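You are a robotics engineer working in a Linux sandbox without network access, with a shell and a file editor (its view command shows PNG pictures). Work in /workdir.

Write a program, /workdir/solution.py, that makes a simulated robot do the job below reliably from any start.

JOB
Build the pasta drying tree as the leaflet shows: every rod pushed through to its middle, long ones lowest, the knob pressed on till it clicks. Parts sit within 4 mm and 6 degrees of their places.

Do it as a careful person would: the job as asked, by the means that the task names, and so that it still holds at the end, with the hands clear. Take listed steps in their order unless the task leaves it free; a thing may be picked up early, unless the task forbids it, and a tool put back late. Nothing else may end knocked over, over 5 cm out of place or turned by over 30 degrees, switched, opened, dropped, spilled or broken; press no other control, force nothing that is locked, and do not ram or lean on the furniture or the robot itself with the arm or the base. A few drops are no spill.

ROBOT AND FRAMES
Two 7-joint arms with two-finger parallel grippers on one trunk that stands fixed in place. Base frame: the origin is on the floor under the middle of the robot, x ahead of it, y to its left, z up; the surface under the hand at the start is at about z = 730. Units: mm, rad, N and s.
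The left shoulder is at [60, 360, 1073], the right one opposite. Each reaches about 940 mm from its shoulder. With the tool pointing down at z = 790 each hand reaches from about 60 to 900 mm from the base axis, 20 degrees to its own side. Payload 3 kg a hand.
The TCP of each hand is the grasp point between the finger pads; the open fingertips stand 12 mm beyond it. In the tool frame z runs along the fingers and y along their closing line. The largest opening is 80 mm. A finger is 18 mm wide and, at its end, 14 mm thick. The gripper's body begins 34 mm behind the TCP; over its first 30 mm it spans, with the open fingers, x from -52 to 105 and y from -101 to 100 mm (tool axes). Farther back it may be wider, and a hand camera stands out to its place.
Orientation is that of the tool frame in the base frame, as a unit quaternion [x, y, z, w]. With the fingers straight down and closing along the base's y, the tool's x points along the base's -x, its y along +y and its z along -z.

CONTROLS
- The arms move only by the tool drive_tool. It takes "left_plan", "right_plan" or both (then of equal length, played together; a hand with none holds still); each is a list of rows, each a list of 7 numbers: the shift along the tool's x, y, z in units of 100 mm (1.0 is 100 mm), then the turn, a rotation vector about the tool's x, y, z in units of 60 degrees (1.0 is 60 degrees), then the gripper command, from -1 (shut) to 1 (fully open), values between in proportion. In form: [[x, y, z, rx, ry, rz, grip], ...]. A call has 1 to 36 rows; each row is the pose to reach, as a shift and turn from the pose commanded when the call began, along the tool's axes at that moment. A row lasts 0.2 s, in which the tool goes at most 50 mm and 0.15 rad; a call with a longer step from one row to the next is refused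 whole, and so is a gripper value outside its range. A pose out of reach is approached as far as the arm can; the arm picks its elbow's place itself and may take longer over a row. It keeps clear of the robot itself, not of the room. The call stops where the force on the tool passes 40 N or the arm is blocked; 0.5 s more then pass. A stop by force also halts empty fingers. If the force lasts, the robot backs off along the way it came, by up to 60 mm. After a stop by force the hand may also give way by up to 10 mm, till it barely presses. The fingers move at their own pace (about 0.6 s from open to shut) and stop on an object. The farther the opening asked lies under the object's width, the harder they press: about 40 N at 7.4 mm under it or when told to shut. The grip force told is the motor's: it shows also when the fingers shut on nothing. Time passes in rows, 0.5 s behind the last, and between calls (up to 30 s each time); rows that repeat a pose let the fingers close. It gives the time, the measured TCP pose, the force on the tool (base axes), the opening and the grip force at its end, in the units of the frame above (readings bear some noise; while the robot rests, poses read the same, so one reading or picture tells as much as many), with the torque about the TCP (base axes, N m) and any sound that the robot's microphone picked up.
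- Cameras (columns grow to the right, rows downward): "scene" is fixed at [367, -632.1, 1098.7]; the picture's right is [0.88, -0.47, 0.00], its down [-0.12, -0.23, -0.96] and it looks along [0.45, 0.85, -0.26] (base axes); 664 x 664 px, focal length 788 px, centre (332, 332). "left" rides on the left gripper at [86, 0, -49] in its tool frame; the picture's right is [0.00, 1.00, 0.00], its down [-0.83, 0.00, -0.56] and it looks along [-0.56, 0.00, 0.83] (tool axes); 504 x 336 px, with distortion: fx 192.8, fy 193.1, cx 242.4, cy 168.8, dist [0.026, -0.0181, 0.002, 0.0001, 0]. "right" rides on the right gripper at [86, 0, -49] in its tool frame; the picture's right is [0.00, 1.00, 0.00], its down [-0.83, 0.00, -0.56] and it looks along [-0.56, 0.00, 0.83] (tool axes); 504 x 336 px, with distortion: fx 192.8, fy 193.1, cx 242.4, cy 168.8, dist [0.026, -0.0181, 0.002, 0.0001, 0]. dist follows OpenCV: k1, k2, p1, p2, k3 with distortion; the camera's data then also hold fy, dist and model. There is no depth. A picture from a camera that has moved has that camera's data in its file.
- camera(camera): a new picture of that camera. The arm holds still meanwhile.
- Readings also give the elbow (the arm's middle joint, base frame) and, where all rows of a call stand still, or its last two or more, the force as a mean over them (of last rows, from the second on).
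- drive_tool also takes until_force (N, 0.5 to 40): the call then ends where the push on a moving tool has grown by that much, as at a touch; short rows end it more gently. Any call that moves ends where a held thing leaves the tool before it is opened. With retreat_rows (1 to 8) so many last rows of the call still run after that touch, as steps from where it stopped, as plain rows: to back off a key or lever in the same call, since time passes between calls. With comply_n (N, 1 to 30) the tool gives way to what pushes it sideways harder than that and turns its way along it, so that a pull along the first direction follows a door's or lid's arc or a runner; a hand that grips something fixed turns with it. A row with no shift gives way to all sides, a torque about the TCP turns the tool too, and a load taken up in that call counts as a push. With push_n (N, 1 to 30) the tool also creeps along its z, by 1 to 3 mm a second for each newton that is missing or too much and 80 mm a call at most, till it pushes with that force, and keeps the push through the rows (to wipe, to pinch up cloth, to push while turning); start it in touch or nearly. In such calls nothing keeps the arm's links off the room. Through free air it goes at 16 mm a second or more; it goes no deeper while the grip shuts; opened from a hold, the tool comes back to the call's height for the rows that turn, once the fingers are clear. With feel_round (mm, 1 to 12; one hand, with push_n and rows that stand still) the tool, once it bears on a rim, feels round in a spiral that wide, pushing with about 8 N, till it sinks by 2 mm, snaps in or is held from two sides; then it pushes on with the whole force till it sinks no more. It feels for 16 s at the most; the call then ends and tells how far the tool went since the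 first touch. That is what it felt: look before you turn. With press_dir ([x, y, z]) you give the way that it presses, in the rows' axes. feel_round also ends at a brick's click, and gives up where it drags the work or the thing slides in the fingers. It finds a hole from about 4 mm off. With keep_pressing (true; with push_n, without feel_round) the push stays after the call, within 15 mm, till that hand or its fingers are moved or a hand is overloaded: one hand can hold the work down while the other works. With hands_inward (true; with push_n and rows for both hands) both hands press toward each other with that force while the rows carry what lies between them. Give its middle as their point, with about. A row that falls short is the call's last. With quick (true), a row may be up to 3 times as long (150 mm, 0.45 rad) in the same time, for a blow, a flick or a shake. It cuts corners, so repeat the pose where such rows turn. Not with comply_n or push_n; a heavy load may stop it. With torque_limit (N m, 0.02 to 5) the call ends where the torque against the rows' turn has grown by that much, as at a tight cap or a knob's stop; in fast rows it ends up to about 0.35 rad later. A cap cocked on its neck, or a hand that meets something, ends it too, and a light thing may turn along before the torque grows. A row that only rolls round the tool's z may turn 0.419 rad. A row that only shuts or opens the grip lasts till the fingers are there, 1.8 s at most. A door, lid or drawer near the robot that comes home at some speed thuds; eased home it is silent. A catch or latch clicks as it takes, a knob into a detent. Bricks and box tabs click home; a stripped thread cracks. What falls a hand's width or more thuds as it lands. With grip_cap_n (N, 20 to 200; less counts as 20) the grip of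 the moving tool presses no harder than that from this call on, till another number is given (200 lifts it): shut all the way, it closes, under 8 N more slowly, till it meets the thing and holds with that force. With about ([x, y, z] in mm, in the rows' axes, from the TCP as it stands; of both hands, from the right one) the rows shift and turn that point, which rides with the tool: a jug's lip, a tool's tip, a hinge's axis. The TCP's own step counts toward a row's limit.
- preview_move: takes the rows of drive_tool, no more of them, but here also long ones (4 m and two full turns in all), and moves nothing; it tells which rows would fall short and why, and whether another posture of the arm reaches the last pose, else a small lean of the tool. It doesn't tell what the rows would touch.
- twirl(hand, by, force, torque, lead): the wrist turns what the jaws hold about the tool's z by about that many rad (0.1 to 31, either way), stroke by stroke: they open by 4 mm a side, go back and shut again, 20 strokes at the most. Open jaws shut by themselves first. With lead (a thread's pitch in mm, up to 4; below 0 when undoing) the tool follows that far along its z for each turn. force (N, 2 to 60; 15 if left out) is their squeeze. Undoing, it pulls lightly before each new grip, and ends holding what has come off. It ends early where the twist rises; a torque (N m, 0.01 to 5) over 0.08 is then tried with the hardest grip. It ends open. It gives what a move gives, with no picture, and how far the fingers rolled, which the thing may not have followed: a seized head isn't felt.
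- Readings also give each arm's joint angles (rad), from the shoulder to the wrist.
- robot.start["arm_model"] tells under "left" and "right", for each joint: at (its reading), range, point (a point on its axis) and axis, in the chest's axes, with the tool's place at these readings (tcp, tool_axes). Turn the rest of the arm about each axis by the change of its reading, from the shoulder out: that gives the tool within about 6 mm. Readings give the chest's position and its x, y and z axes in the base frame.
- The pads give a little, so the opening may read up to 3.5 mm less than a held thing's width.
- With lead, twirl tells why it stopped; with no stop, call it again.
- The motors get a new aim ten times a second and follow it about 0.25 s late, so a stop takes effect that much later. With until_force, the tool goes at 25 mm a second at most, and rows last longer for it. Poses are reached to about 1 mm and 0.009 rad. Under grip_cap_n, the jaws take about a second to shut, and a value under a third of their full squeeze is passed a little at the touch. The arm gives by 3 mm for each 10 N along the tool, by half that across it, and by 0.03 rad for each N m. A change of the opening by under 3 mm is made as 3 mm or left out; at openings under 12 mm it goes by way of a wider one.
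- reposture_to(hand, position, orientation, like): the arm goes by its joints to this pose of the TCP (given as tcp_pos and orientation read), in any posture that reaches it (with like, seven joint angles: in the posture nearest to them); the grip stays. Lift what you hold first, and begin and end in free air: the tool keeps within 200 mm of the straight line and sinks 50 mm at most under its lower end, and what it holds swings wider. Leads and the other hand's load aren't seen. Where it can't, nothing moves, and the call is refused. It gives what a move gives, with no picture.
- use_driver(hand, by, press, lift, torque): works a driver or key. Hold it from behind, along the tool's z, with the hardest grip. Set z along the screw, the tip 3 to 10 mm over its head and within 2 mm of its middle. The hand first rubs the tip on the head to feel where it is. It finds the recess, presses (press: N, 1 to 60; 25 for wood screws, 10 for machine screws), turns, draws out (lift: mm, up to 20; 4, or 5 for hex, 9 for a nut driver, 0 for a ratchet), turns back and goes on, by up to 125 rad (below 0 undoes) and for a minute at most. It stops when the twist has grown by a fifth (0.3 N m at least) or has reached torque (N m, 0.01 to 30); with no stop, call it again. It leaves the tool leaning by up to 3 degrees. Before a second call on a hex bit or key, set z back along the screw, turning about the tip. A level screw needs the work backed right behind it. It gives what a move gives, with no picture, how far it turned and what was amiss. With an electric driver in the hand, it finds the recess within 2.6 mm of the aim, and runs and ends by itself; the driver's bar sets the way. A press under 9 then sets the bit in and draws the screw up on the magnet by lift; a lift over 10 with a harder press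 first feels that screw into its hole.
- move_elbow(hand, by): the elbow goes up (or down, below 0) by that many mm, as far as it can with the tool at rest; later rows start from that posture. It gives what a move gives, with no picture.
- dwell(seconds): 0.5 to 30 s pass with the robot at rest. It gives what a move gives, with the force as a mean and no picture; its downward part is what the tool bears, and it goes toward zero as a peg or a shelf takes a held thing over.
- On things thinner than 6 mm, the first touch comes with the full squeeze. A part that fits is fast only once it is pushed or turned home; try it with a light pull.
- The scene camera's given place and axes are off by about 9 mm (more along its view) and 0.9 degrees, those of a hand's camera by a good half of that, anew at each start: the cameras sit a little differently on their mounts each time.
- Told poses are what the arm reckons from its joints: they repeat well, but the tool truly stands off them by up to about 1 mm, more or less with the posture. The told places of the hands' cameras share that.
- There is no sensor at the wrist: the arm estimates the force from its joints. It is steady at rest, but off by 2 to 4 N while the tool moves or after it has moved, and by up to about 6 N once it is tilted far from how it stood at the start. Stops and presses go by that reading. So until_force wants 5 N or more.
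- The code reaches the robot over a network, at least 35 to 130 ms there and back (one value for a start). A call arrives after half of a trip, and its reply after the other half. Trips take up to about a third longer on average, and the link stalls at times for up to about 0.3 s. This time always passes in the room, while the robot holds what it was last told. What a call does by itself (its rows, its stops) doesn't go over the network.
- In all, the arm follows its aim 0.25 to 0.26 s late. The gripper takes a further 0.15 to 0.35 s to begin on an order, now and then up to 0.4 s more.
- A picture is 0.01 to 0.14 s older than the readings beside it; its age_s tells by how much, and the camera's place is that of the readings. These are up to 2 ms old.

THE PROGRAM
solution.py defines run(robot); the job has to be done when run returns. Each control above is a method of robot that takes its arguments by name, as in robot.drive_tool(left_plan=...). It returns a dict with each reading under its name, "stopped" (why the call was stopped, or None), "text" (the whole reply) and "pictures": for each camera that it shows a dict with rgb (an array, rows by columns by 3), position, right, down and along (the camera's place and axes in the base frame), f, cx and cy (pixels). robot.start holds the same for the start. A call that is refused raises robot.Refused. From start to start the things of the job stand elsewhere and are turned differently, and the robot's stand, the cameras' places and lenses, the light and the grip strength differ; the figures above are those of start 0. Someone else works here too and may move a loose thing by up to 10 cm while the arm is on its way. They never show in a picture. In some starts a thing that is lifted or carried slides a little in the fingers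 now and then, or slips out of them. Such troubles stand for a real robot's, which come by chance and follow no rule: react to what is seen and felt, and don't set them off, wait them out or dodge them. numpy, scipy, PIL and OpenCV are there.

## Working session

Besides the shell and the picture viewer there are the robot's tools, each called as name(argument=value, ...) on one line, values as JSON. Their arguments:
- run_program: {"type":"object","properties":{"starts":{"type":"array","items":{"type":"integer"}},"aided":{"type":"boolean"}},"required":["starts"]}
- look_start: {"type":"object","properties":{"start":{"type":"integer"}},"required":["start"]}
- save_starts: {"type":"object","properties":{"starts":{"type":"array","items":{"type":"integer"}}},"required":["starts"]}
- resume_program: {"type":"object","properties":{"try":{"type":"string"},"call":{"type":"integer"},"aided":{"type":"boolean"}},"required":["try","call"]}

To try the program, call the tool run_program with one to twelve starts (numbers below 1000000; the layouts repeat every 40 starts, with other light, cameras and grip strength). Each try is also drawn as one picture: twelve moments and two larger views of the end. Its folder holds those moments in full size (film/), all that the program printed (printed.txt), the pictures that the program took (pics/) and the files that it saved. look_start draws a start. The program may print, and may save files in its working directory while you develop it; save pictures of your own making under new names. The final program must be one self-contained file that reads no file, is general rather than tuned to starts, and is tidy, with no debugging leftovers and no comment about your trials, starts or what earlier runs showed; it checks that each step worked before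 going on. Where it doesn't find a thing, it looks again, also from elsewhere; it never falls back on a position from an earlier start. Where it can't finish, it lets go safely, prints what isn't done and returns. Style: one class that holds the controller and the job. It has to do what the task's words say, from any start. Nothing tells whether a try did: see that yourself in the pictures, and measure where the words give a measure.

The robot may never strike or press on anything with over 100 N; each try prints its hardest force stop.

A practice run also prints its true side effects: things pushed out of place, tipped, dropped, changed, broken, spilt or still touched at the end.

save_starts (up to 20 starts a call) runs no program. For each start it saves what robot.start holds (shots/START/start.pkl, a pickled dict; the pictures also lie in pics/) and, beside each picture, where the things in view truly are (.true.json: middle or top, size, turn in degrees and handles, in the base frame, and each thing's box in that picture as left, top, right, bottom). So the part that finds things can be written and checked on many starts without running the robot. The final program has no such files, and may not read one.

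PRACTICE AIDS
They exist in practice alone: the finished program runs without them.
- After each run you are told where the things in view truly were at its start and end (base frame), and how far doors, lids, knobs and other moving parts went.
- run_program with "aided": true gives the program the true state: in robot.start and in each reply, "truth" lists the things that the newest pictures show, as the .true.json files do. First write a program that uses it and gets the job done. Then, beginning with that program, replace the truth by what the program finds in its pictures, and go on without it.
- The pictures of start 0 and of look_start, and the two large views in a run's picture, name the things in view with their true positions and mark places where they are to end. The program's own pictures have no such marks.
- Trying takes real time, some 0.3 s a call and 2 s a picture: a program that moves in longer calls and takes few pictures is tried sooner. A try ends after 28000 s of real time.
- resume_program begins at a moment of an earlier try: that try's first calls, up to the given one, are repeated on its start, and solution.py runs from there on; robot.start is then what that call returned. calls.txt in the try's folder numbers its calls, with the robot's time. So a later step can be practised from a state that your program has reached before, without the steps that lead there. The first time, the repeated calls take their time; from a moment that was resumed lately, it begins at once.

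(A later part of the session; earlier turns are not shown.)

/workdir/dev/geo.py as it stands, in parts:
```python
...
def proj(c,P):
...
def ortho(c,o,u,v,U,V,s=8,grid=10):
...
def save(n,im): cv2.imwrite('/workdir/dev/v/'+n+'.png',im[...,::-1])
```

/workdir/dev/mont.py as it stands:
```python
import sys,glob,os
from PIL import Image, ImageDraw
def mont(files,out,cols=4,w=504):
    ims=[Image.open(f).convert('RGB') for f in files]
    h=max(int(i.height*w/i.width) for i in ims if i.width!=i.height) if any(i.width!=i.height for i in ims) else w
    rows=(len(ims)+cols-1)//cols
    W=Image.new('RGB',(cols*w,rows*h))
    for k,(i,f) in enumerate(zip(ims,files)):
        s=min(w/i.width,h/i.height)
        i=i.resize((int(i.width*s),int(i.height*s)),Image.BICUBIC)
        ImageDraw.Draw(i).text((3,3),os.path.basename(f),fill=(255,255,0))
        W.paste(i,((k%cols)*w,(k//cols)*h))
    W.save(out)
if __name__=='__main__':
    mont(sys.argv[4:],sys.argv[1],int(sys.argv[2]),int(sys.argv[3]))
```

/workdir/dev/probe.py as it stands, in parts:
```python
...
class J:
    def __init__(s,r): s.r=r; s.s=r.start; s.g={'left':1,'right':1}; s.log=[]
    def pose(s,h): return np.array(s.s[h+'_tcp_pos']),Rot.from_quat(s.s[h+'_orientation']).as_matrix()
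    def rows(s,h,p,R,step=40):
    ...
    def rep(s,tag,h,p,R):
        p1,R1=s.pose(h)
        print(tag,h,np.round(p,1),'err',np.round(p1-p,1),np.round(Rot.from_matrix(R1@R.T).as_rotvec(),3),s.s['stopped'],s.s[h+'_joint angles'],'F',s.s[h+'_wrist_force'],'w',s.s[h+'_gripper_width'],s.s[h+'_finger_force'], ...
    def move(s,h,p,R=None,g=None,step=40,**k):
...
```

View /workdir/dev/v/a.png

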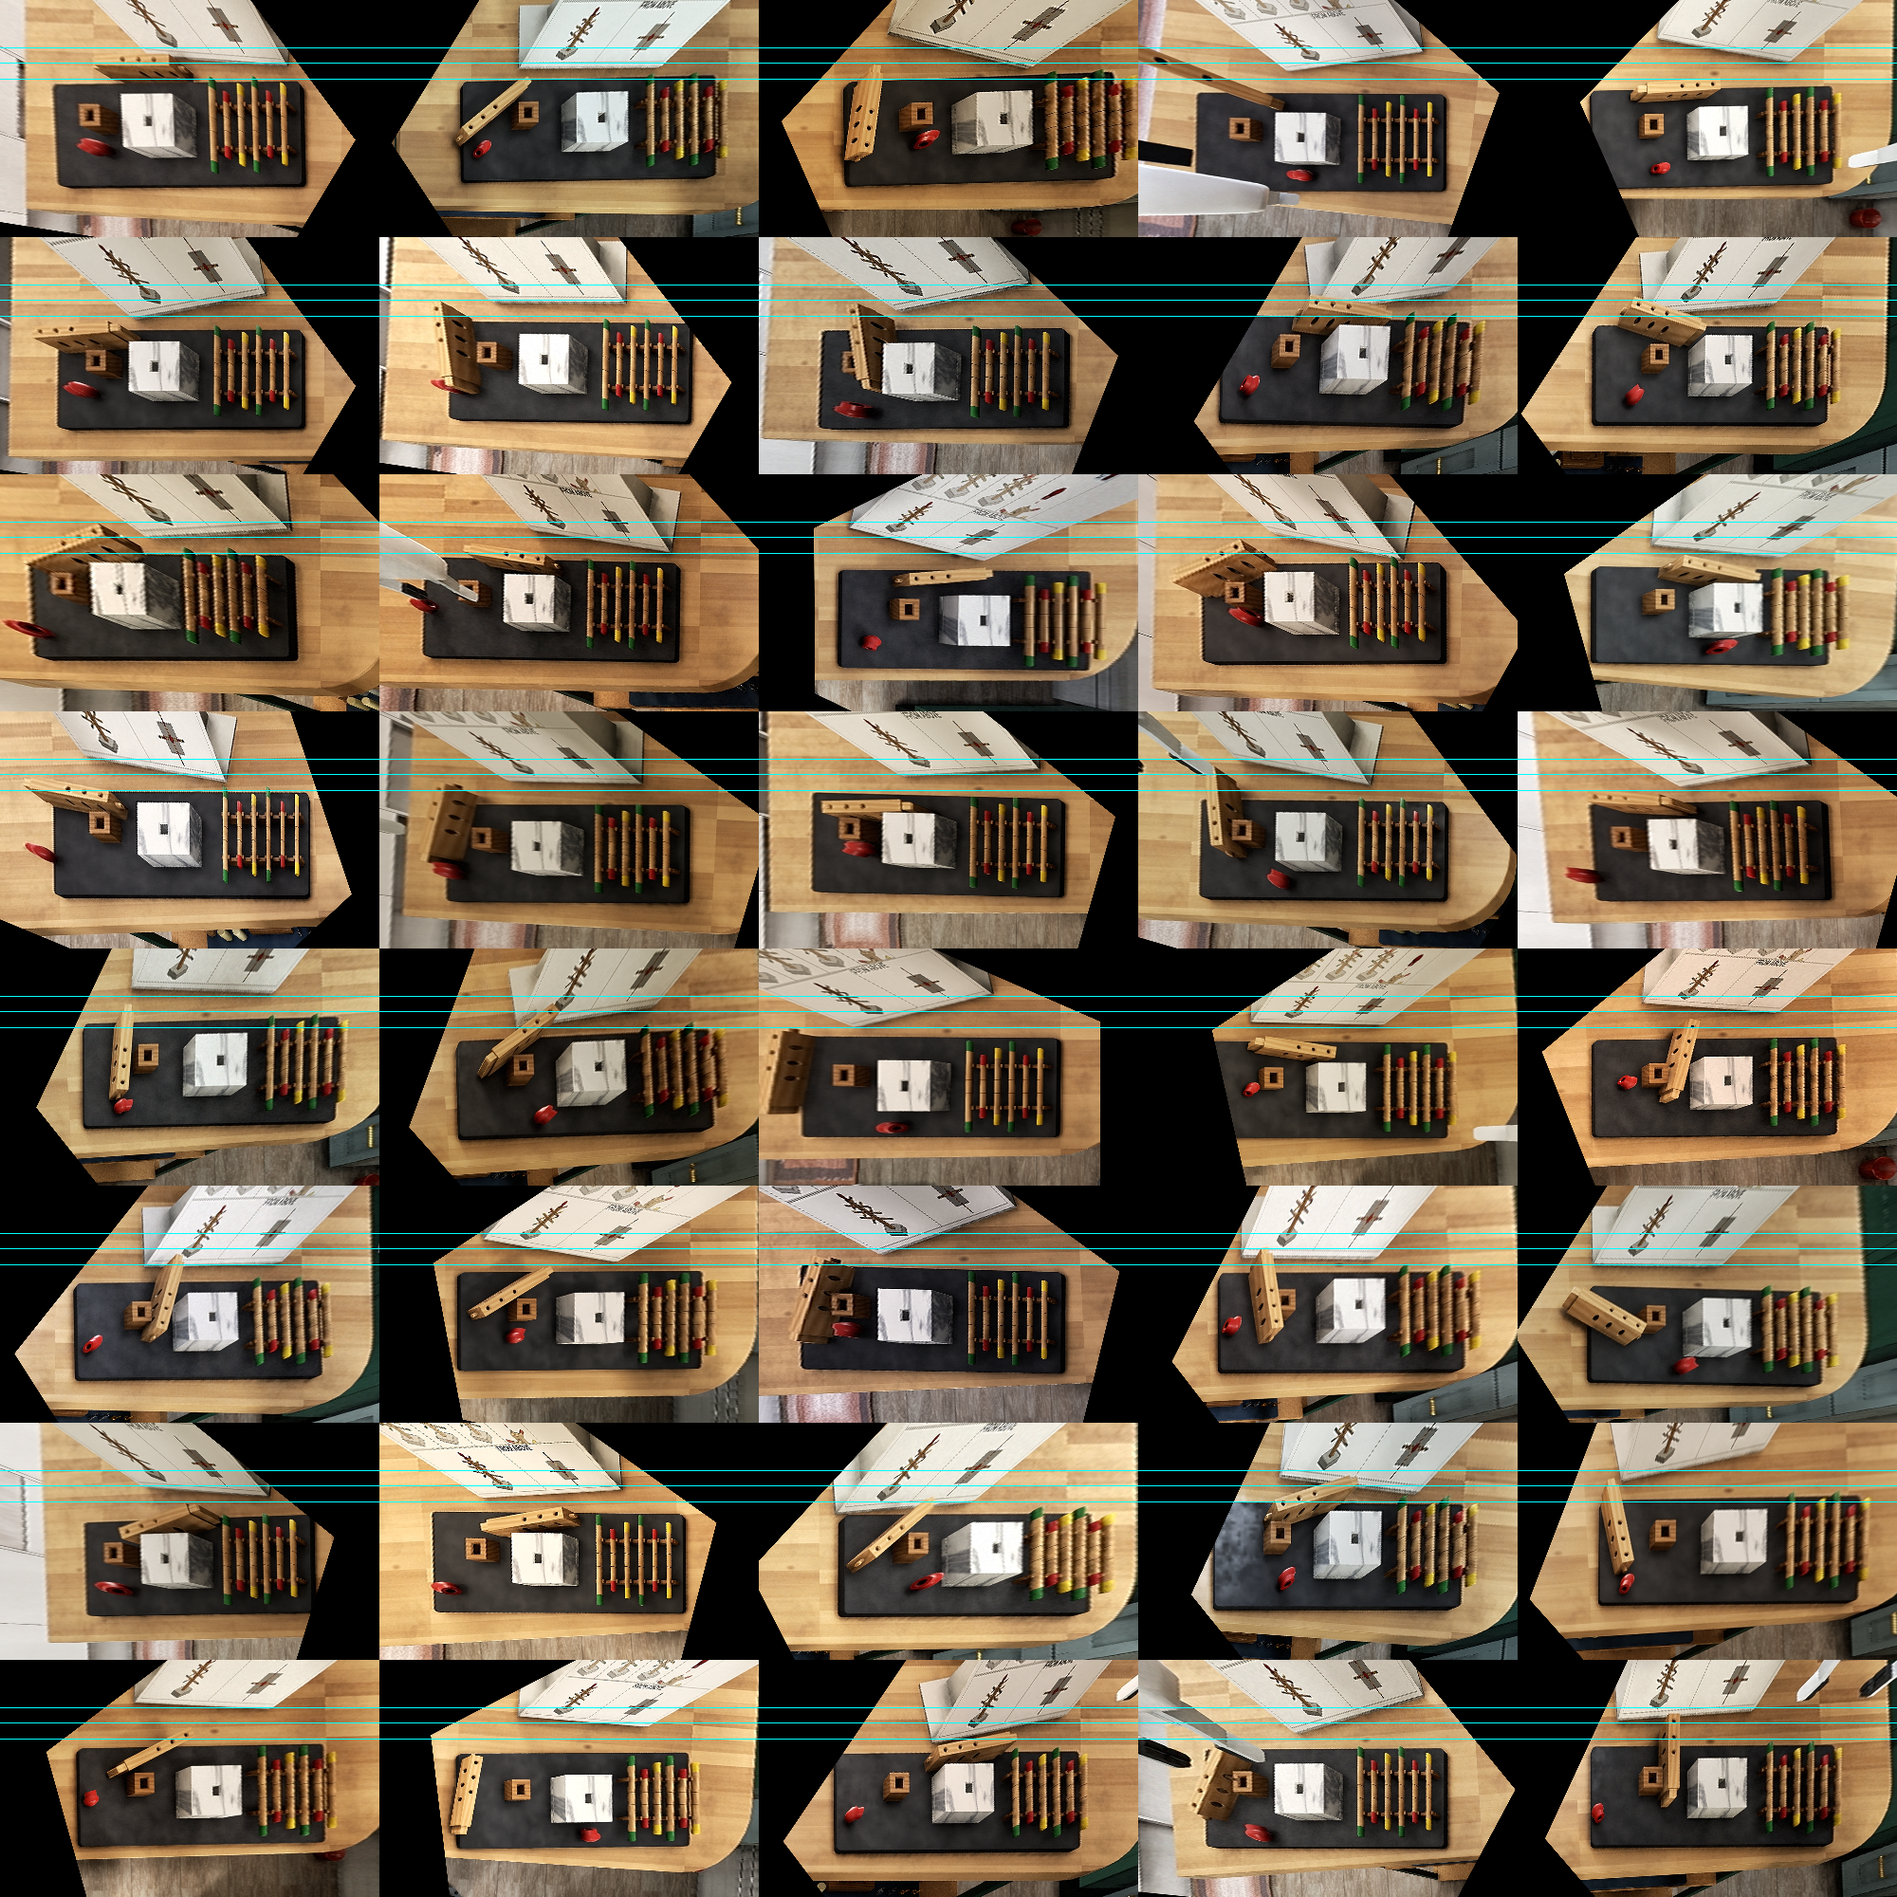

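```bash
cd /workdir/dev; cat > p1_base.py <<'E'
"""Builds the pasta drying tree: post into the foot, six rods from the bottom up, knob on top.

Units are mm, rad and N. A pose is a 4 x 4 matrix in the robot's base frame.
"""
import itertools
import re
from types import SimpleNamespace

import cv2
import numpy as np
from scipy import ndimage
from scipy.spatial.transform import Rotation

X, Y, Z = np.eye(3)
DEG = np.pi / 180
SIDES = ("left", "right")

# ---------------------------------------------------------------- the kit
# Foot: origin in the middle of its top, x along the long side of the socket.
FOOT_HALF, FOOT_HEIGHT = 70.0, 30.0
SOCKET_HALF, SOCKET_BEVEL = (14.25, 10.25), 2.0
# Post: origin on the shoulder that rests on the foot, z up to the peg, x as the foot's.
POST_HALF, POST_LENGTH = 16.0, 210.0
TENON_HALF, TENON_LENGTH = (14.0, 10.0), 24.0
PEG_RADIUS, PEG_LENGTH = 5.0, 12.0
BORE_RADIUS, BORE_BEVEL = 5.3, 1.8
# The bores from the bottom up: height, the post's axis that they follow, and their rod's colour.
BORES = ((79.0, 1, "green"), (101.0, 0, "green"), (123.0, 1, "yellow"),
         (145.0, 0, "yellow"), (167.0, 1, "red"), (189.0, 0, "red"))
# Rod: origin in its middle, z along it.
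ROD_RADIUS, ROD_TIP, ROD_MARK = 5.0, 25.0, 17.0
ROD_LENGTH = {"green": 260.0, "yellow": 220.0, "red": 180.0}
# Knob: origin in the middle of its bored end, z to its tip; outline as (z, radius).
KNOB_OUTLINE = np.array([(0, 12), (15, 12), (22, 15.4), (31, 14.4), (38, 7), (41, 0.5)])
KNOB_BALL = 26.0
TABLE_Z, BOARD_Z = 730.0, 742.0
BOARD_HALF = (150.0, 370.0)

# ---------------------------------------------------------------- poses


def unit(v):
    v = np.asarray(v, float)
    return v / np.linalg.norm(v, axis=-1, keepdims=True)


def pose(position=(0, 0, 0), axes=np.eye(3)):
    T = np.eye(4)
    T[:3, :3], T[:3, 3] = axes, position
    return T


def turn(axis, angle):
    return pose(axes=Rotation.from_rotvec(np.asarray(axis, float) * angle).as_matrix())


def frame(position, z, x):
    """The pose with this z axis whose x axis is nearest to x."""
    z = unit(z)
    x = unit(x - z * np.dot(x, z))
    return pose(position, np.c_[x, np.cross(z, x), z])


def inv(T):
    return np.linalg.inv(T)


def apply(T, points):
    return np.asarray(points, float) @ T[:3, :3].T + T[:3, 3]


def shifted(T, shift):
    return pose(shift) @ T


def nudge(step):
    """The pose of a shift step[:3] and a rotation vector step[3:]."""
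    return pose(step[:3], Rotation.from_rotvec(step[3:]).as_matrix())


def step_of(T):
    return np.r_[T[:3, 3], Rotation.from_matrix(T[:3, :3]).as_rotvec()]


def apart(A, B):
    """Distance and angle between two poses."""
    step = step_of(inv(A) @ B)
    return np.linalg.norm(step[:3]), np.linalg.norm(step[3:])


def between(A, B, share):
    return A @ nudge(step_of(inv(A) @ B) * share)


def angle_between(a, b):
    return np.arccos(np.clip(np.dot(unit(a), unit(b)), -1, 1))


def swing(a, b):
    """The least turn that takes direction a to direction b."""
    axis = np.cross(a, b)
    return turn(axis / max(np.linalg.norm(axis), 1e-12), angle_between(a, b))


# ---------------------------------------------------------------- the arms
# Joint angles are those of the right arm; the left one reads the odd joints with the other sign.
JOINT_SIGN = {"left": np.array([-1, 1, -1, 1, -1, 1, -1]), "right": np.ones(7)}
LINKS = ((0, 0, 0), (0, 0, 0), (0, 0, 316), (82.5, 0, 0), (-82.5, 0, 384), (0, 0, 0), (-88, 0, 107))
FLANGE_TO_TCP = 100.0
MOUNT = pose((86, 0, -49.1), np.c_[Y, unit((-0.8269, 0, -0.5623)), unit((-0.5623, 0, 0.8269))])


def spin(axis, angles):
    """Rotation matrices about y (axis 1) or z (axis 2) for an array of angles."""
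    R = np.zeros(np.shape(angles) + (3, 3))
    i, j = (axis + 1) % 3, (axis + 2) % 3
    R[..., axis, axis] = 1
    R[..., i, i] = R[..., j, j] = np.cos(angles)
    R[..., j, i] = np.sin(angles)
    R[..., i, j] = -R[..., j, i]
    return R


def link_poses(shoulder, q):
    """Poses of the seven links and of the tool, for any array of joint vectors."""
    q = np.asarray(q, float)
    T = np.zeros(q.shape[:-1] + (8, 4, 4))
    T[..., 3, 3] = 1
    R, p = np.eye(3), shoulder
    for k, offset in enumerate(LINKS):
        p = p + R @ np.array(offset, float)
        R = R @ spin(2 - k % 2, q[..., k])
        T[..., k, :3, :3], T[..., k, :3, 3] = R, p
    T[..., 7, :3, :3], T[..., 7, :3, 3] = R, p + R[..., 2] * FLANGE_TO_TCP
    return T


def jacobian(links):
    """How the tool moves with each joint; shifts count in units of 300 mm."""
    axes = np.stack([links[..., k, :3, 2 - k % 2] for k in range(7)], -2)
    arms = links[..., 7:, :3, 3] - links[..., :7, :3, 3]
    return np.swapaxes(np.concatenate([np.cross(axes, arms) / 300, axes], -1), -1, -2)


def postures(arm, tool, step=2 * DEG):
    """All joint vectors within the joints' ranges that reach the tool pose, by the last joint."""
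    q7 = np.tile(np.arange(arm.low[6], arm.high[6], step), 2)
    flipped = np.arange(len(q7)) >= len(q7) // 2
    R6 = tool[:3, :3] @ spin(2, -q7)
    wrist = tool[:3, 3] - arm.shoulder - R6 @ (LINKS[6] + Z * FLANGE_TO_TCP)
    upper, fore = np.add(LINKS[2], LINKS[3]), np.array(LINKS[4], float)
    bend = ((wrist ** 2).sum(1) - upper @ upper - fore @ fore) / (2 * np.linalg.norm(upper) * np.linalg.norm(fore))
    q4 = angle_between(upper, fore) + np.arccos(np.clip(bend, -1, 1))
    in_fore = -(spin(1, -q4) @ upper + fore)
    in_wrist = -np.einsum("nji,nj->ni", R6, wrist)
    sine = -in_wrist[:, 1] / in_fore[:, 0]
    q5 = np.arcsin(np.clip(sine, -1, 1))
    q5 = np.where(flipped, np.pi - q5, q5)
    q6 = np.arctan2(in_fore[:, 0] * np.cos(q5), in_fore[:, 2]) - np.arctan2(in_wrist[:, 0], in_wrist[:, 2])
    R3 = R6 @ spin(1, -q6) @ spin(2, -q5) @ spin(1, -q4)
    q1, q3 = np.arctan2(R3[:, 1, 2], R3[:, 0, 2]), np.arctan2(R3[:, 2, 1], -R3[:, 2, 0])
    q = np.c_[q1, np.arccos(np.clip(R3[:, 2, 2], -1, 1)), q3, q4, q5, q6, q7][(abs(bend) < 1) & (abs(sine) < 1)]
    q = np.r_[q, q * (1, -1, 1, 1, 1, 1, 1) + np.pi * np.array((1, 0, 1, 0, 0, 0, 0))]
    q = (q - arm.low) % (2 * np.pi) + arm.low
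    return q[(q < arm.high).all(1)]


def follow(arm, q, tools):
    """The joint vectors by which the arm follows these tool poses from q, or None if it can't."""
    path = []
    for tool in tools:
        for _ in range(12):
            links = link_poses(arm.shoulder, q)
            error = np.r_[(tool[:3, 3] - links[7, :3, 3]) / 300,
                          Rotation.from_matrix(tool[:3, :3] @ links[7, :3, :3].T).as_rotvec()]
            if np.linalg.norm(error) < 3e-4:
                break
            J = jacobian(links)
            q = q + np.clip(J.T @ np.linalg.solve(J @ J.T + 2e-4 * np.eye(6), error), -0.3, 0.3)
        else:
            return None
        if (q < arm.low).any() or (q > arm.high).any():
            return None
        path.append(q)
    return np.array(path)


def strain(arm, q):
    """How awkward postures are: joints near their ends, a stretched arm, an elbow low or inward."""
    room = np.minimum(q - arm.low, arm.high - q)
    elbow = link_poses(arm.shoulder, q)[..., 3, :3, 3] - arm.shoulder
    inward = -elbow[..., 1] * np.sign(arm.shoulder[1])
    return ((np.maximum(0.45 - room, 0) ** 2).sum(-1) * 12 + np.maximum(1.2 - q[..., 3], 0) ** 2 * 8
            + (np.maximum(inward - 130, 0) / 100) ** 2 + (np.maximum(120 - elbow[..., 2], 0) / 150) ** 2
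            + 0.05 * (q[..., [0, 2]] ** 2).sum(-1) + 0.1 * q[..., 4] ** 2)


# ---------------------------------------------------------------- shapes and clearances
# The robot and what it holds are balls (x, y, z, radius); the room is made of rounded blocks.


def balls(xs, ys, zs, radius):
    return np.array([(x, y, z, radius) for x in xs for y in ys for z in zs], float)


FINGER_PAD = balls((-7, 0, 7), (2, 12), (10, 3, -4), 2)
FINGER = np.vstack([FINGER_PAD] + [balls((-5.5, 5.5), [y], [z], 5) for y, z in ((13, -12), (18, -18), (21, -24), (21, -30))])
PALM = np.vstack([
    balls((-9, 9), np.linspace(-92, 92, 15), [-43], 9), balls([0], np.linspace(-78, 78, 9), [-62], 24),
    balls([0], np.linspace(-72, 72, 7), [-85], 31), balls([0], (-90, 90), (-62, -82, -104), 15),
    balls([-44], (-8, 8), (-49, -62, -76), 9), balls([91], [0], [-66], 21),
    balls([45], [0], [-85], 10), balls([62], [0], [-78], 10),
    balls([0], [0], (-120, -160), 48), balls([0], (-60, 60), [-122], 33)])
ARM = {2: balls([0], [0], (-190, -90, 0), 70), 3: balls([0], (-35, 35), [0], 68),
       4: np.r_[balls([0], [0], (-290, -210), 68), balls([0], (-55, 55), (-130, -65, 0), 56)],
       5: np.r_[balls([-44], [0], [0], 55), balls([-88], [0], (-35, 10), 52)]}


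def hand_balls(opening):
    finger = FINGER + (0, opening / 2, 0, 0)
    return np.vstack([finger, finger * (1, -1, 1, 1), PALM])


def moved_balls(T, shape):
    """The balls of a shape at one pose or at an array of poses."""
    centres = shape[:, :3] @ np.swapaxes(T[..., :3, :3], -1, -2) + T[..., None, :3, 3]
    return np.concatenate([centres, np.broadcast_to(shape[:, 3:], centres.shape[:-1] + (1,))], -1)


def arm_balls(links):
    return np.concatenate([moved_balls(links[..., k, :, :], shape) for k, shape in ARM.items()], -2)


def block(T, centre, half, radius=0.0):
    return T @ pose(centre), np.array(half, float), radius


def clearance(shape, blocks):
    """The least gap between balls (last two axes) and blocks; below 0 where they overlap."""
    least = np.full(shape.shape[:-2], 500.0)
    for T, half, radius in blocks:
        out = abs((shape[..., :3] - T[:3, 3]) @ T[:3, :3]) - half
        gap = np.linalg.norm(np.maximum(out, 0), axis=-1) + np.minimum(out.max(-1), 0)
        least = np.minimum(least, (gap - shape[..., 3]).min(-1) - radius)
    return least


def part_blocks(kind, T):
    if kind == "foot":
        return [block(T, (0, 0, -FOOT_HEIGHT / 2), (FOOT_HALF, FOOT_HALF, FOOT_HEIGHT / 2))]
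    if kind == "post":
        return [block(T, (0, 0, POST_LENGTH / 2), (POST_HALF, POST_HALF, POST_LENGTH / 2)),
                block(T, (0, 0, -TENON_LENGTH / 2), (*TENON_HALF, TENON_LENGTH / 2)),
                block(T, (0, 0, POST_LENGTH), (0, 0, PEG_LENGTH - PEG_RADIUS), PEG_RADIUS)]
    if kind == "knob":
        return [block(T, (0, 0, KNOB_BALL), (0, 0, 0), 15.5), block(T, (0, 0, 8), (3, 3, 1), 9)]
    return [block(T, (0, 0, 0), (0, 0, ROD_LENGTH[kind] / 2 - 3), ROD_RADIUS)]


def part_balls(kind):
    if kind == "post":
        return np.vstack([balls((-10, 10), (-10, 10), np.linspace(6, POST_LENGTH - 6, 14), 6.5),
                          balls((-8, 8), (-4, 4), [6 - TENON_LENGTH], 6), balls([0], [0], [POST_LENGTH + 7], 5)])
    if kind == "knob":
        return np.r_[balls([0], [0], [KNOB_BALL], 15), balls((-5, 5), (-5, 5), [6], 6)]
    half = ROD_LENGTH[kind] / 2 - ROD_RADIUS
    return balls([0], [0], np.linspace(-half, half, int(half / 5)), ROD_RADIUS)
E
cat > devtruth.py <<'E'
from p1_base import *
import json,pickle
def truth_of(i):
    out={}
    for c in ('scene','left','right'):
        for t in json.load(open(f'/workdir/shots/{i%40}/pics/000_{c}.true.json'))['things']: out[(t['name'],tuple(t['centre']))]=t
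    return list(out.values())
def poses_of(things):
    P={'rods':[]}
    for t in things:
        c=np.array(t['centre'],float); y=t['yaw']*DEG; n=t['name']
        if n=='marble foot': P['foot']=pose(c+15*Z)@turn(Z,y+np.pi/2)
        if n=='drying tree post':
            if t['tilt']>45: P['post']=frame(c,[np.sin(y),-np.cos(y),0],Z)@pose((0,0,-99))
            else: P['post']=pose(c-99*Z)@turn(Z,y+np.pi/2)
        if n=='top knob':
            tl=t['tilt']*DEG; P['knob']=frame(c,[np.sin(y)*np.sin(tl),-np.cos(y)*np.sin(tl),np.cos(tl)],Z if tl>.3 else X)@pose((0,0,-20.5))
        if 'rod' in n: P['rods'].append(({'l':'green','m':'yellow','s':'red'}[n[0]],frame(c,[np.cos(y),np.sin(y),0],Z)))
    return P
def make_arm(side,start):
    m=start['arm_model'][side]; r=np.array(m['range'])*JOINT_SIGN[side][:,None]
    return SimpleNamespace(side=side,shoulder=np.array(m['point'][0])+start['chest position'],low=r.min(1)+.03,high=r.max(1)-.03)
E
python3 - <<'E'
from devtruth import *
import time
s=pickle.load(open('../shots/36/start.pkl','rb'))
L=pickle.load(open('../runs/006_start36/log.pkl','rb'))
np.set_printoptions(precision=2,suppress=True)
arm=make_arm('left',s)
for c,o,st in L[:8]:
    q=np.array(st['left_joint angles'])*JOINT_SIGN['left']
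    T=link_poses(arm.shoulder,q)[7]
    t=time.time(); Q=postures(arm,T); t=time.time()-t
    err=abs(link_poses(arm.shoulder,Q)[:,7]-T).max()
    print(T[:3,3]-st['left_tcp_pos'],len(Q),err,abs(Q-q).max(1).min(),t,Q[strain(arm,Q).argmin()]*JOINT_SIGN['left'],strain(arm,Q).min())
    if c=='left':
        p=o['pictures'][c]; print('cam',step_of(pose(p['position'],np.c_[p['right'],p['down'],p['along']])@inv(MOUNT))[:3])
from geo import *
for i in (2,8,20):
    s=pickle.load(open(f'../shots/{i}/start.pkl','rb')); P=poses_of(truth_of(i))
    print(proj(s['pictures']['scene'],apply(P['knob'],[[0,0,0],[0,0,41]])),proj(s['pictures']['scene'],apply(P['post'],[[0,0,0],[0,0,210]])))
L=pickle.load(open('../runs/005_start36/log.pkl','rb')); print(poses_of(truth_of(36))['knob'])
F=poses_of(truth_of(36))['foot']
ims=[ortho(L[k][1]['pictures'][L[k][0]],[*F[:2,3],z],F[:3,0],F[:3,1],U,V,5) for k,z,U,V in ((11,762,(-30,110),(140,220)),(12,759,(-140,140),(-215,-135)))]
save('a',np.vstack([np.hstack([ims[0],ims[0]*0]),ims[1]]))
E
```

```text
[-0.26  0.26 -0.58] 155 6.821210263296962e-13 0.009942865250558208 0.0008177757263183594 [-0.4   0.43  0.66  2.07 -2.42  0.48 -0.78] 0.6379646463058629
[0.75 0.91 0.41] 157 4.831690603168681e-13 0.013931657300109146 0.0005664825439453125 [-0.38  0.43  0.64  2.07 -2.42  0.47 -0.78] 0.6346165786839952
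[-0.02 -0.44  0.45] 76 5.684341886080801e-13 0.01459236421131116 0.0005517005920410156 [-0.58  0.72  0.55  1.63  0.76  1.17  1.03] 0.08866113182365795
[ 0.3   0.1  -0.27] 72 6.821210263296962e-13 0.015111294420625636 0.00047278404235839844 [-0.57  0.72  0.53  1.62  0.76  1.18 -2.11] 0.08847525645064981
[0.27 0.31 0.58] 78 6.821210263296962e-13 0.015718488793903473 0.00045418739318847656 [-0.07  0.36 -0.03  2.06  0.02  0.72 -0.12] 0.0003466304849906606
[ 0.08 -0.76 -0.07] 71 6.252776074688882e-13 0.013054688590498409 0.0004215240478515625 [-0.05  0.36 -0.05  2.06  0.02  0.72  1.45] 0.0003017203268870296
[ 0.08 -0.76 -0.07] 71 6.252776074688882e-13 0.013054688590498409 0.0004024505615234375 [-0.05  0.36 -0.05  2.06  0.02  0.72  1.45] 0.0003017203268870296
cam [650.29 420.35 899.97]
[ 0.37 -0.06  0.64] 58 7.389644451905042e-13 0.023838795184981193 0.0004341602325439453 [-0.25  0.36  0.15  2.05 -0.08  0.73 -3.19] 0.010188375317997881
[[323.68 449.8 ]
 [356.16 443.82]] [[118.53 480.69]
 [300.43 547.08]]
[[ 92.89 507.35]
 [114.67 530.26]] [[234.48 366.37]
 [ 92.14 411.99]]
[[253.41 528.73]
 [225.3  514.86]] [[107.67 436.01]
 [209.97 514.26]]
[[ -0.04   0.9   -0.44 626.95]
 [  0.08   0.44   0.9  157.64]
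 [  1.     0.    -0.09 758.79]
 [  0.     0.     0.     1.  ]]
```

View /workdir/dev/v/a.png

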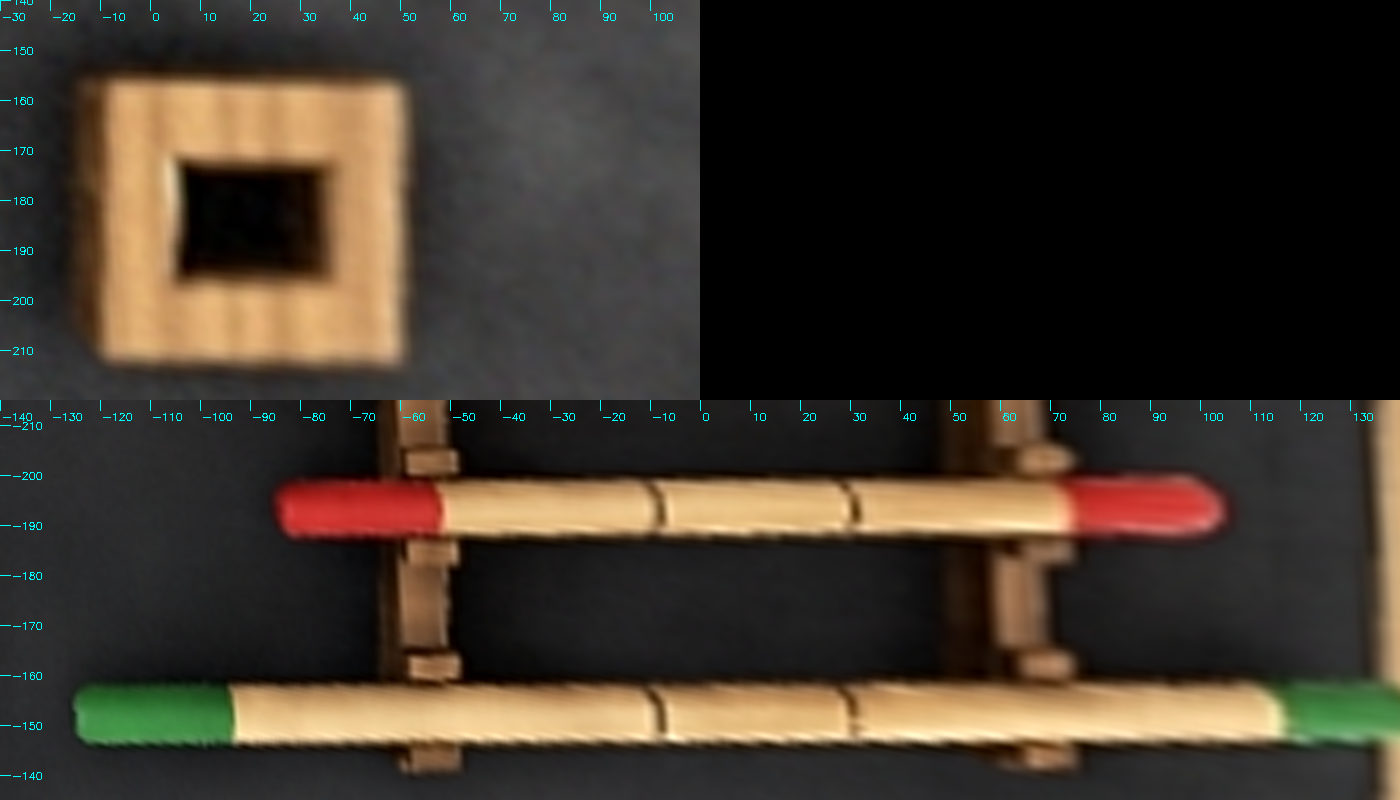

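```bash
cd /workdir/dev; sed -i 's/^ROD_RADIUS, ROD_TIP, ROD_MARK = .*/ROD_RADIUS, ROD_TIP, ROD_MARK = 5.0, 30.0, 19.0/; s/^from scipy import ndimage/from scipy import ndimage\nfrom scipy.sparse import csgraph/' p1_base.py
cat > p3_motion.py <<'E'


class Setback(Exception):
    """A step did not work; the parts have to be looked at again."""


class PastaTree:
    """The controller of both arms and the job."""

    def __init__(self, robot):
        self.robot = robot
        self.random = np.random.default_rng(0)
        self.arms = {}
        for side in SIDES:
            model = robot.start["arm_model"][side]
            ends = np.array(model["range"]) * JOINT_SIGN[side][:, None]
            self.arms[side] = SimpleNamespace(
                side=side, shoulder=np.add(model["point"][0], robot.start["chest position"]),
                low=ends.min(1) + 0.04, high=ends.max(1) - 0.04, opening=80.0, held=None)
        self.take_readings(robot.start)
        for arm in self.arms.values():
            arm.aim = arm.tool
        self.cameras = {name: SimpleNamespace(pose=np.eye(4)) for name in SIDES + ("scene",)}
        self.parts = {}
        self.fixtures = [block(np.eye(4), (700, 0, TABLE_Z - 200), (1500, 1500, 200))]

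    # ------------------------------------------------------------ driving the arms

    def take_readings(self, reply):
        self.reply = reply
        for side, arm in self.arms.items():
            arm.tool = pose(reply[side + "_tcp_pos"], Rotation.from_quat(reply[side + "_orientation"]).as_matrix())
            arm.q = np.array(reply[side + "_joint angles"]) * JOINT_SIGN[side]
            arm.width = reply[side + "_gripper_width"]
            arm.force = np.array(reply[side + "_wrist_force"])

    def drive(self, arm, tools, **options):
        """Plays these tool poses as rows. Tells whether the arm got through them."""
        for first in range(0, len(tools), 36):
            rows = [[*(step_of(inv(arm.aim) @ tool) / np.repeat((100, 60 * DEG), 3)).tolist(), arm.opening / 40 - 1]
                    for tool in tools[first:first + 36]]
            self.take_readings(self.robot.drive_tool(**{arm.side + "_plan": rows}, **options))
            if self.reply["stopped"] or "out of reach" in self.reply["text"]:
                arm.aim = arm.tool
                return False
            arm.aim = tools[first:first + 36][-1]
        return True

    @staticmethod
    def straight(start, end, stride=30.0):
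        distance, angle = apart(start, end)
        count = int(np.ceil(max(distance / stride, angle / (stride * 0.004), 1e-6)))
        return [between(start, end, (k + 1) / count) for k in range(count)]

    def line(self, arm, tool, stride=30.0, **options):
        return self.drive(arm, self.straight(arm.aim, tool, stride), **options)

    def set_jaws(self, arm, opening, **options):
        arm.opening = float(np.clip(opening, 0, 80))
        self.drive(arm, [arm.aim] * 2, **options)

    # ------------------------------------------------------------ keeping clear

    def obstacles(self, arm, without=()):
        """Everything that this arm has to keep clear of, as blocks."""
        other = self.arms[SIDES[arm.side == "left"]]
        links = link_poses(other.shoulder, other.q)
        blocks = self.fixtures + [
            block(links[7], (-10, 0, -72), (22, 82, 20), 22), block(links[7], (0, 0, -10), (4, other.opening / 2 + 18, 16), 10),
            block(links[7], (60, 0, -70), (30, 0, 0), 26), block(links[7], (0, 0, -185), (0, 0, 55), 65),
            block(links[5], (-30, 0, 0), (30, 0, 0), 95), block(links[4], (0, 0, -190), (0, 0, 190), 100),
            block(links[2], (0, 0, -150), (0, 0, 150), 100)]
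        for part in self.parts.values():
            if part is not arm.held and not any(part is skipped for skipped in without):
                blocks = blocks + part_blocks(part.kind, self.place_of(part))
        return blocks

    def place_of(self, part):
        """A part's pose in the base frame; that of a held part is kept in the tool's frame."""
        return part.pose if part.hand is None else part.hand.aim @ part.pose

    @staticmethod
    def hand_shape(arm):
        shape = hand_balls(arm.opening)
        return shape if arm.held is None else np.r_[shape, moved_balls(arm.held.pose, part_balls(arm.held.kind))]

    @staticmethod
    def room(arm, q, shape, blocks):
        """The clearance of the whole arm at these postures; the links get an extra allowance."""
        links = link_poses(arm.shoulder, q)
        return np.minimum(clearance(moved_balls(links[..., 7, :, :], shape), blocks),
                          clearance(arm_balls(links), blocks) - 5)

    def good_postures(self, arm, tool, blocks, near=None):
        """Clear postures for a tool pose with their costs, the best first."""
        q = postures(arm, tool)
        gap = clearance(arm_balls(link_poses(arm.shoulder, q)), blocks)
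        cost = strain(arm, q) + (np.maximum(45 - gap, 0) / 30) ** 2
        if near is not None:
            cost = cost + 0.04 * ((q - near) ** 2).sum(1)
        order = [k for k in np.argsort(cost) if gap[k] > 12]
        return q[order], cost[order]

    def posture_for(self, arm, tools, blocks, near=None):
        """The best posture at the first of these poses from which the arm can follow the others."""
        candidates, costs = self.good_postures(arm, tools[0], blocks, near)
        steps = [T for a, b in zip(tools, tools[1:]) for T in self.straight(a, b, 40)]
        best, tried = (None, np.inf), []
        for q, cost in zip(candidates, costs):
            if cost >= best[1] or len(tried) == 4:
                break
            if any(abs(q - other).max() < 0.4 for other in tried):
                continue
            tried.append(q)
            path = follow(arm, q, [tools[0]] + steps)
            if path is not None and clearance(arm_balls(link_poses(arm.shoulder, path)), blocks).min() > 10:
                cost += strain(arm, path).max() - strain(arm, q)
                best = min(best, (q, cost), key=lambda pair: pair[1])
        return best

    def route(self, arm, goal):
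        """Clear joint waypoints from here to the goal, or None; a load stays over the table if it can."""
        shape, blocks = self.hand_shape(arm), self.obstacles(arm)
        ends = np.array([arm.q, goal])
        end_tools = link_poses(arm.shoulder, ends)[:, 7]
        end_room = self.room(arm, ends, shape, blocks)
        nodes = list(ends)
        for q, tool in zip(ends, end_tools):
            for shift in (60 * Z, 140 * Z, 240 * Z, 120 * Z - 90 * X, -90 * tool[:3, 2], 80 * Z - 120 * tool[:3, 2]):
                path = follow(arm, q, self.straight(tool, shifted(tool, shift), 60))
                nodes += [] if path is None else [path[-1]]
        pairs = self.random.integers(len(nodes), size=(2, 220))
        share = self.random.random((220, 1))
        mixed = np.array(nodes)[pairs[0]] * share + np.array(nodes)[pairs[1]] * (1 - share)
        scatter = self.random.normal(size=mixed.shape) * self.random.uniform(0.05, 0.45, (220, 1))
        nodes = np.r_[nodes, np.clip(mixed + scatter, arm.low + 0.1, arm.high - 0.1)]

        def is_clear(q, margin, over_table):
            tools = link_poses(arm.shoulder, q)[:, 7]
            away = np.linalg.norm(tools[:, None, :3, 3] - end_tools[:, :3, 3], axis=-1)
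            clear = self.room(arm, q, shape, blocks) > np.minimum(margin, (end_room - 1.5 + 0.15 * away).min(1))
            if over_table:
                clear &= tools[:, 0, 3] > min(end_tools[:, 0, 3].min() - 25, self.near_edge + 60)
                clear &= tools[:, 2, 3] < end_tools[:, 2, 3].max() + 150
            return clear

        for margin, over_table in ((25, arm.held is not None), (15, False)):
            usable = nodes[is_clear(nodes, margin, over_table) | (np.arange(len(nodes)) < 2)]
            length = np.linalg.norm((usable[:, None] - usable) * (2, 2, 1.5, 1.5, 1, 1, 0.6), axis=-1) + 0.2
            checked = set()
            for _ in range(250):
                _, before = csgraph.dijkstra(length, indices=1, return_predecessors=True)
                if before[0] < 0:
                    break
                path = [0]
                while path[-1] != 1:
                    path.append(before[path[-1]])
                for a, b in zip(path, path[1:]):
                    count = int(length[a, b] / 0.05) + 2
                    if (a, b) not in checked and not is_clear(np.linspace(usable[a], usable[b], count), margin, over_table).all():
                        length[a, b] = length[b, a] = 0
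                        break
                    checked.add((a, b))
                else:
                    return usable[path[1:]]
        return None

    def travel(self, arm, goal):
        """Takes the arm through free air to a posture."""
        waypoints = self.route(arm, goal)
        if waypoints is None:
            raise Setback(f"no clear way for the {arm.side} arm")
        for start, end in zip([arm.q, *waypoints], waypoints):
            count = int(abs((end - start) * (1, 1, 1, 1, 0.8, 1, 0.5)).max() / 0.9) + 1
            for q in np.linspace(start, end, count + 1)[1:]:
                tool = link_poses(arm.shoulder, q)[7]
                try:
                    self.take_readings(self.robot.reposture_to(
                        hand=arm.side, position=tool[:3, 3].tolist(), like=(q * JOINT_SIGN[arm.side]).tolist(),
                        orientation=Rotation.from_matrix(tool[:3, :3]).as_quat().tolist()))
                    arm.aim = arm.tool if self.reply["stopped"] else tool
                except self.robot.Refused as refusal:
                    print('REFUSED', refusal)
                    count = int(abs(q - arm.q).max() / 0.04) + 1
                    self.drive(arm, list(link_poses(arm.shoulder, np.linspace(arm.q, q, count + 1)[1:])[:, 7]))
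                if apart(arm.aim, tool)[0] > 5 or self.reply["stopped"]:
                    raise Setback(f"the {arm.side} arm stopped on its way: {self.reply['stopped']}")

    def go(self, arm, tools, without=()):
        """Travels to the first of these poses, in a posture from which the others can be followed."""
        q, _ = self.posture_for(arm, tools, self.obstacles(arm, without), arm.q)
        if q is None:
            raise Setback(f"a pose is out of the {arm.side} arm's reach")
        self.travel(arm, q)
E
cat > exp1.py <<'E'
import sys; sys.path.insert(0,'/workdir/dev')
exec(open('/workdir/dev/p1_base.py').read()); exec(open('/workdir/dev/p3_motion.py').read())
from devtruth import poses_of
import pickle
np.set_printoptions(precision=2,suppress=True,linewidth=200)
DOWN=frame((0,0,0),-Z,-X)
class E(PastaTree):
    log=[]
    def setup(s):
        P=poses_of(s.robot.start['truth']); s.P=P
        for k in ('foot','post','knob'):
            if k in P: s.parts[k]=SimpleNamespace(kind=k,pose=P[k],hand=None)
        for i,(k,T) in enumerate(P['rods']): s.parts[f'rod{i}']=SimpleNamespace(kind=k,pose=T,hand=None)
        F=P['foot']; s.near_edge=F[0,3]-200
        s.fixtures+=[block(F,(0,-10,-36),(150,370,6)),block(F,(30,190,-20),(30,28,10)),block(F,(300,0,100),(50,250,150))]
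    def pic(s,*cs):
        for c in cs:
            o=s.robot.camera(camera=c); s.log.append((c,o,s.reply,{k:a.aim for k,a in s.arms.items()}))
        pickle.dump(s.log,open('log.pkl','wb'))
        return o
    def say(s,tag,arm):
        extra=[l for l in s.reply['text'].split('\n') if not re.match(r'(left|right)_|clock|chest|left joints|right joints',l)]
        print(tag,'t',s.reply['clock'],'err',arm.tool[:3,3]-arm.aim[:3,3],'at',arm.tool[:3,3],'F',arm.force,'w',arm.width,s.reply[arm.side+'_finger_force'],s.reply['stopped'],extra)
    def watch(s,arm,target,az,el,dist):
        a=np.array([np.cos(el*DEG)*np.cos(az*DEG),np.cos(el*DEG)*np.sin(az*DEG),-np.sin(el*DEG)])
        C=frame(target-a*dist,a,np.cross(Z,a))
        s.go(arm,[C@inv(MOUNT)])
E
cat > ../solution.py <<'E'
exec(open('/workdir/dev/exp1.py').read())
def run(robot):
    s=E(robot); s.setup(); L,R=s.arms['left'],s.arms['right']; F=s.P['foot']; post=s.parts['post']
    # post frame: x up (A face up)
    G=frame((2,0,110),-X,Z)@turn(Y,-10*DEG)
    T=post.pose@G
    s.set_jaws(L,55)
    s.go(L,[shifted(T,80*Z),T]); s.say('above',L); print(L.q, link_poses(L.shoulder,L.q)[7,:3,3]); s.pic('left')
    s.line(L,T,15); s.say('down',L)
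    s.set_jaws(L,0); s.say('grip',L); s.pic('left')
    post.hand=L; L.held=post; post.pose=inv(G)
    s.line(L,shifted(T,120*Z),20); s.say('lift',L); s.pic('left')
    P=F@G
    s.go(L,[shifted(P,45*Z),P]); s.say('over',L); print(L.q)
    s.watch(R,F[:3,3]+30*Z,70,45,190)
    s.pic('left','right','scene')
    for h in (28,24,21,18,14,8,3,0,-2):
        s.line(L,shifted(P,h*Z),2,until_force=12); s.say(f'h{h}',L)
        if h in (28,14): s.pic('right')
    s.pic('left','right','scene')
    s.set_jaws(L,60); s.say('open',L)
    s.line(L,L.aim@pose((0,0,-60))); s.say('back',L)
    o=s.pic('left','right','scene'); print([t for t in o['truth'] if t['name'] in('marble foot','drying tree post')])
E
```

```text
(no output)
```

run_program(starts=[36], aided=true)

```text
start 36: the program crashed; ended at 13 s after 9 calls; force stops 0; side effects: pt post is still touched; picture: runs/007_start36/film.png
truly, at the start (base frame, mm): marble foot middle [727.0, 211.0, 757.0], turned -86.0 degrees; drying tree post middle [718.0, 567.0, 758.0], turned 83.0 degrees; long drying rod middle [748.0, -64.0, 759.0], turned 4.0 degrees; long drying rod middle [739.0, 56.0, 759.0], turned 4.0 degrees; medium drying rod middle [754.0, -143.0, 759.0], turned 4.0 degrees; medium drying rod middle [745.0, -24.0, 759.0], turned 4.0 degrees; short drying rod middle [742.0, 16.0, 759.0], turned 4.0 degrees; short drying rod middle [751.0, -103.0, 759.0], turned 4.0 degrees; top knob middle [618.0, 176.0, 757.0], turned -154.0 degrees; black work board middle [728.0, 201.0, 746.0], turned -86.0 degrees
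truly, at the end (base frame, mm): marble foot middle [727.0, 211.0, 757.0], turned -86.0 degrees; drying tree post middle [718.0, 566.0, 878.0], turned 83.0 degrees; long drying rod middle [748.0, -64.0, 759.0], turned 4.0 degrees; long drying rod middle [739.0, 56.0, 759.0], turned 4.0 degrees; medium drying rod middle [754.0, -143.0, 759.0], turned 4.0 degrees; medium drying rod middle [745.0, -24.0, 759.0], turned 4.0 degrees; short drying rod middle [742.0, 16.0, 759.0], turned 4.0 degrees; short drying rod middle [751.0, -103.0, 759.0], turned 4.0 degrees; top knob middle [616.0, 180.0, 757.0], turned 135.0 degrees; black work board middle [728.0, 201.0, 746.0], turned -86.0 degrees
above t 7.4 err [ 0.08  0.54 -0.6 ] at [729.  566.2 839.4] F [ 0.7 -0.9  0.1] w 54.9 0.2 None []
[ 0.78  0.99 -0.72  1.35  0.7   1.23  3.21] [729.46 565.35 840.16]
down t 9.2 err [ 0.38 -0.26  0.1 ] at [729.3 565.4 760.1] F [ 0.5 -1.4  0.5] w 54.9 0.0 None []
grip t 11.1 err [ 0.18 -0.16  0.  ] at [729.1 565.5 760. ] F [ 0.3 -1.1  1.3] w 31.8 28.1 None []
lift t 13.1 err [ 0.08 -0.36 -0.2 ] at [729.  565.3 879.8] F [ 0.6  0.  -2.3] w 31.8 27.9 None []
Traceback (most recent call last):
  File "solution.py", line 14, in run
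    s.go(L,[shifted(P,45*Z),P]); s.say('over',L); print(L.q)
    ~~~~^^^^^^^^^^^^^^^^^^^^^^^
  File "<string>", line 193, in go
<run_path>.Setback: a pose is out of the left arm's reach
```

```bash
cd /workdir; sed -i 's/P=F@G/P=F@turn(Z,np.pi)@G/' solution.py
```

```text
(no output)
```

run_program(starts=[36], aided=true)

```text
start 36: the program crashed; ended at 19 s after 12 calls; force stops 0; side effects: pt post is still touched; picture: runs/008_start36/film.png
truly, at the start (base frame, mm): marble foot middle [727.0, 211.0, 757.0], turned -86.0 degrees; drying tree post middle [718.0, 567.0, 758.0], turned 83.0 degrees; long drying rod middle [748.0, -64.0, 759.0], turned 4.0 degrees; long drying rod middle [739.0, 56.0, 759.0], turned 4.0 degrees; medium drying rod middle [754.0, -143.0, 759.0], turned 4.0 degrees; medium drying rod middle [745.0, -24.0, 759.0], turned 4.0 degrees; short drying rod middle [742.0, 16.0, 759.0], turned 4.0 degrees; short drying rod middle [751.0, -103.0, 759.0], turned 4.0 degrees; top knob middle [618.0, 176.0, 757.0], turned -154.0 degrees; black work board middle [728.0, 201.0, 746.0], turned -86.0 degrees
truly, at the end (base frame, mm): marble foot middle [727.0, 211.0, 757.0], turned -86.0 degrees; drying tree post middle [726.0, 211.0, 916.0], turned 94.0 degrees; long drying rod middle [748.0, -64.0, 759.0], turned 4.0 degrees; long drying rod middle [739.0, 56.0, 759.0], turned 4.0 degrees; medium drying rod middle [754.0, -143.0, 759.0], turned 4.0 degrees; medium drying rod middle [745.0, -24.0, 759.0], turned 4.0 degrees; short drying rod middle [742.0, 16.0, 759.0], turned 4.0 degrees; short drying rod middle [751.0, -103.0, 759.0], turned 4.0 degrees; top knob middle [616.0, 180.0, 757.0], turned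 135.0 degrees; black work board middle [728.0, 201.0, 746.0], turned -86.0 degrees; drying tree leaflet middle [1081.0, 177.0, 863.0], turned -91.0 degrees
above t 7.3 err [ 0.08 -0.26  0.1 ] at [729.  565.4 840.1] F [ 0.4 -1.2  0.2] w 54.9 0.2 None []
[ 0.78  0.99 -0.72  1.35  0.7   1.23  3.21] [728.63 565.71 839.93]
down t 9.1 err [ 0.28 -0.26 -0.1 ] at [729.2 565.4 759.9] F [ 0.7 -1.4  0.4] w 54.9 0.0 None []
grip t 10.5 err [ 0.18  0.24 -0.1 ] at [729.1 565.9 759.9] F [ 0.8 -1.   0.8] w 31.8 28.1 None []
lift t 12.5 err [ 0.18 -0.26 -0.1 ] at [729.1 565.4 879.9] F [ 0.8 -0.5 -2. ] w 31.8 27.9 None []
over t 19.2 err [-0.3  -0.06  0.2 ] at [724.7 210.8 927.2] F [ 3.5 -0.2 -1.7] w 31.8 28.1 None []
[-0.68  0.5   0.4   2.08  2.63  0.77  0.11]
Traceback (most recent call last):
  File "solution.py", line 15, in run
    s.watch(R,F[:3,3]+30*Z,70,45,190)
    ~~~~~~~^^^^^^^^^^^^^^^^^^^^^^^^^^
  File "<string>", line 27, in watch
  File "<string>", line 193, in go
<run_path>.Setback: a pose is out of the right arm's reach
```

```bash
cd /workdir; d=$(ls -d runs/* | tail -1); python3 dev/mont.py dev/v/a.png 4 500 $(ls $d/pics/*.png | grep -v 000_); cat $d/calls.txt | cut -c1-150 | head -20
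```

```text
1 1.3 s drive_tool
2 4.4 s reposture_to
3 7.3 s reposture_to
4 7.4 s camera
5 9.1 s drive_tool
6 10.5 s drive_tool
7 10.5 s camera
8 12.5 s drive_tool
9 12.5 s camera
10 14.9 s reposture_to
11 16.9 s reposture_to
12 19.2 s reposture_to
```

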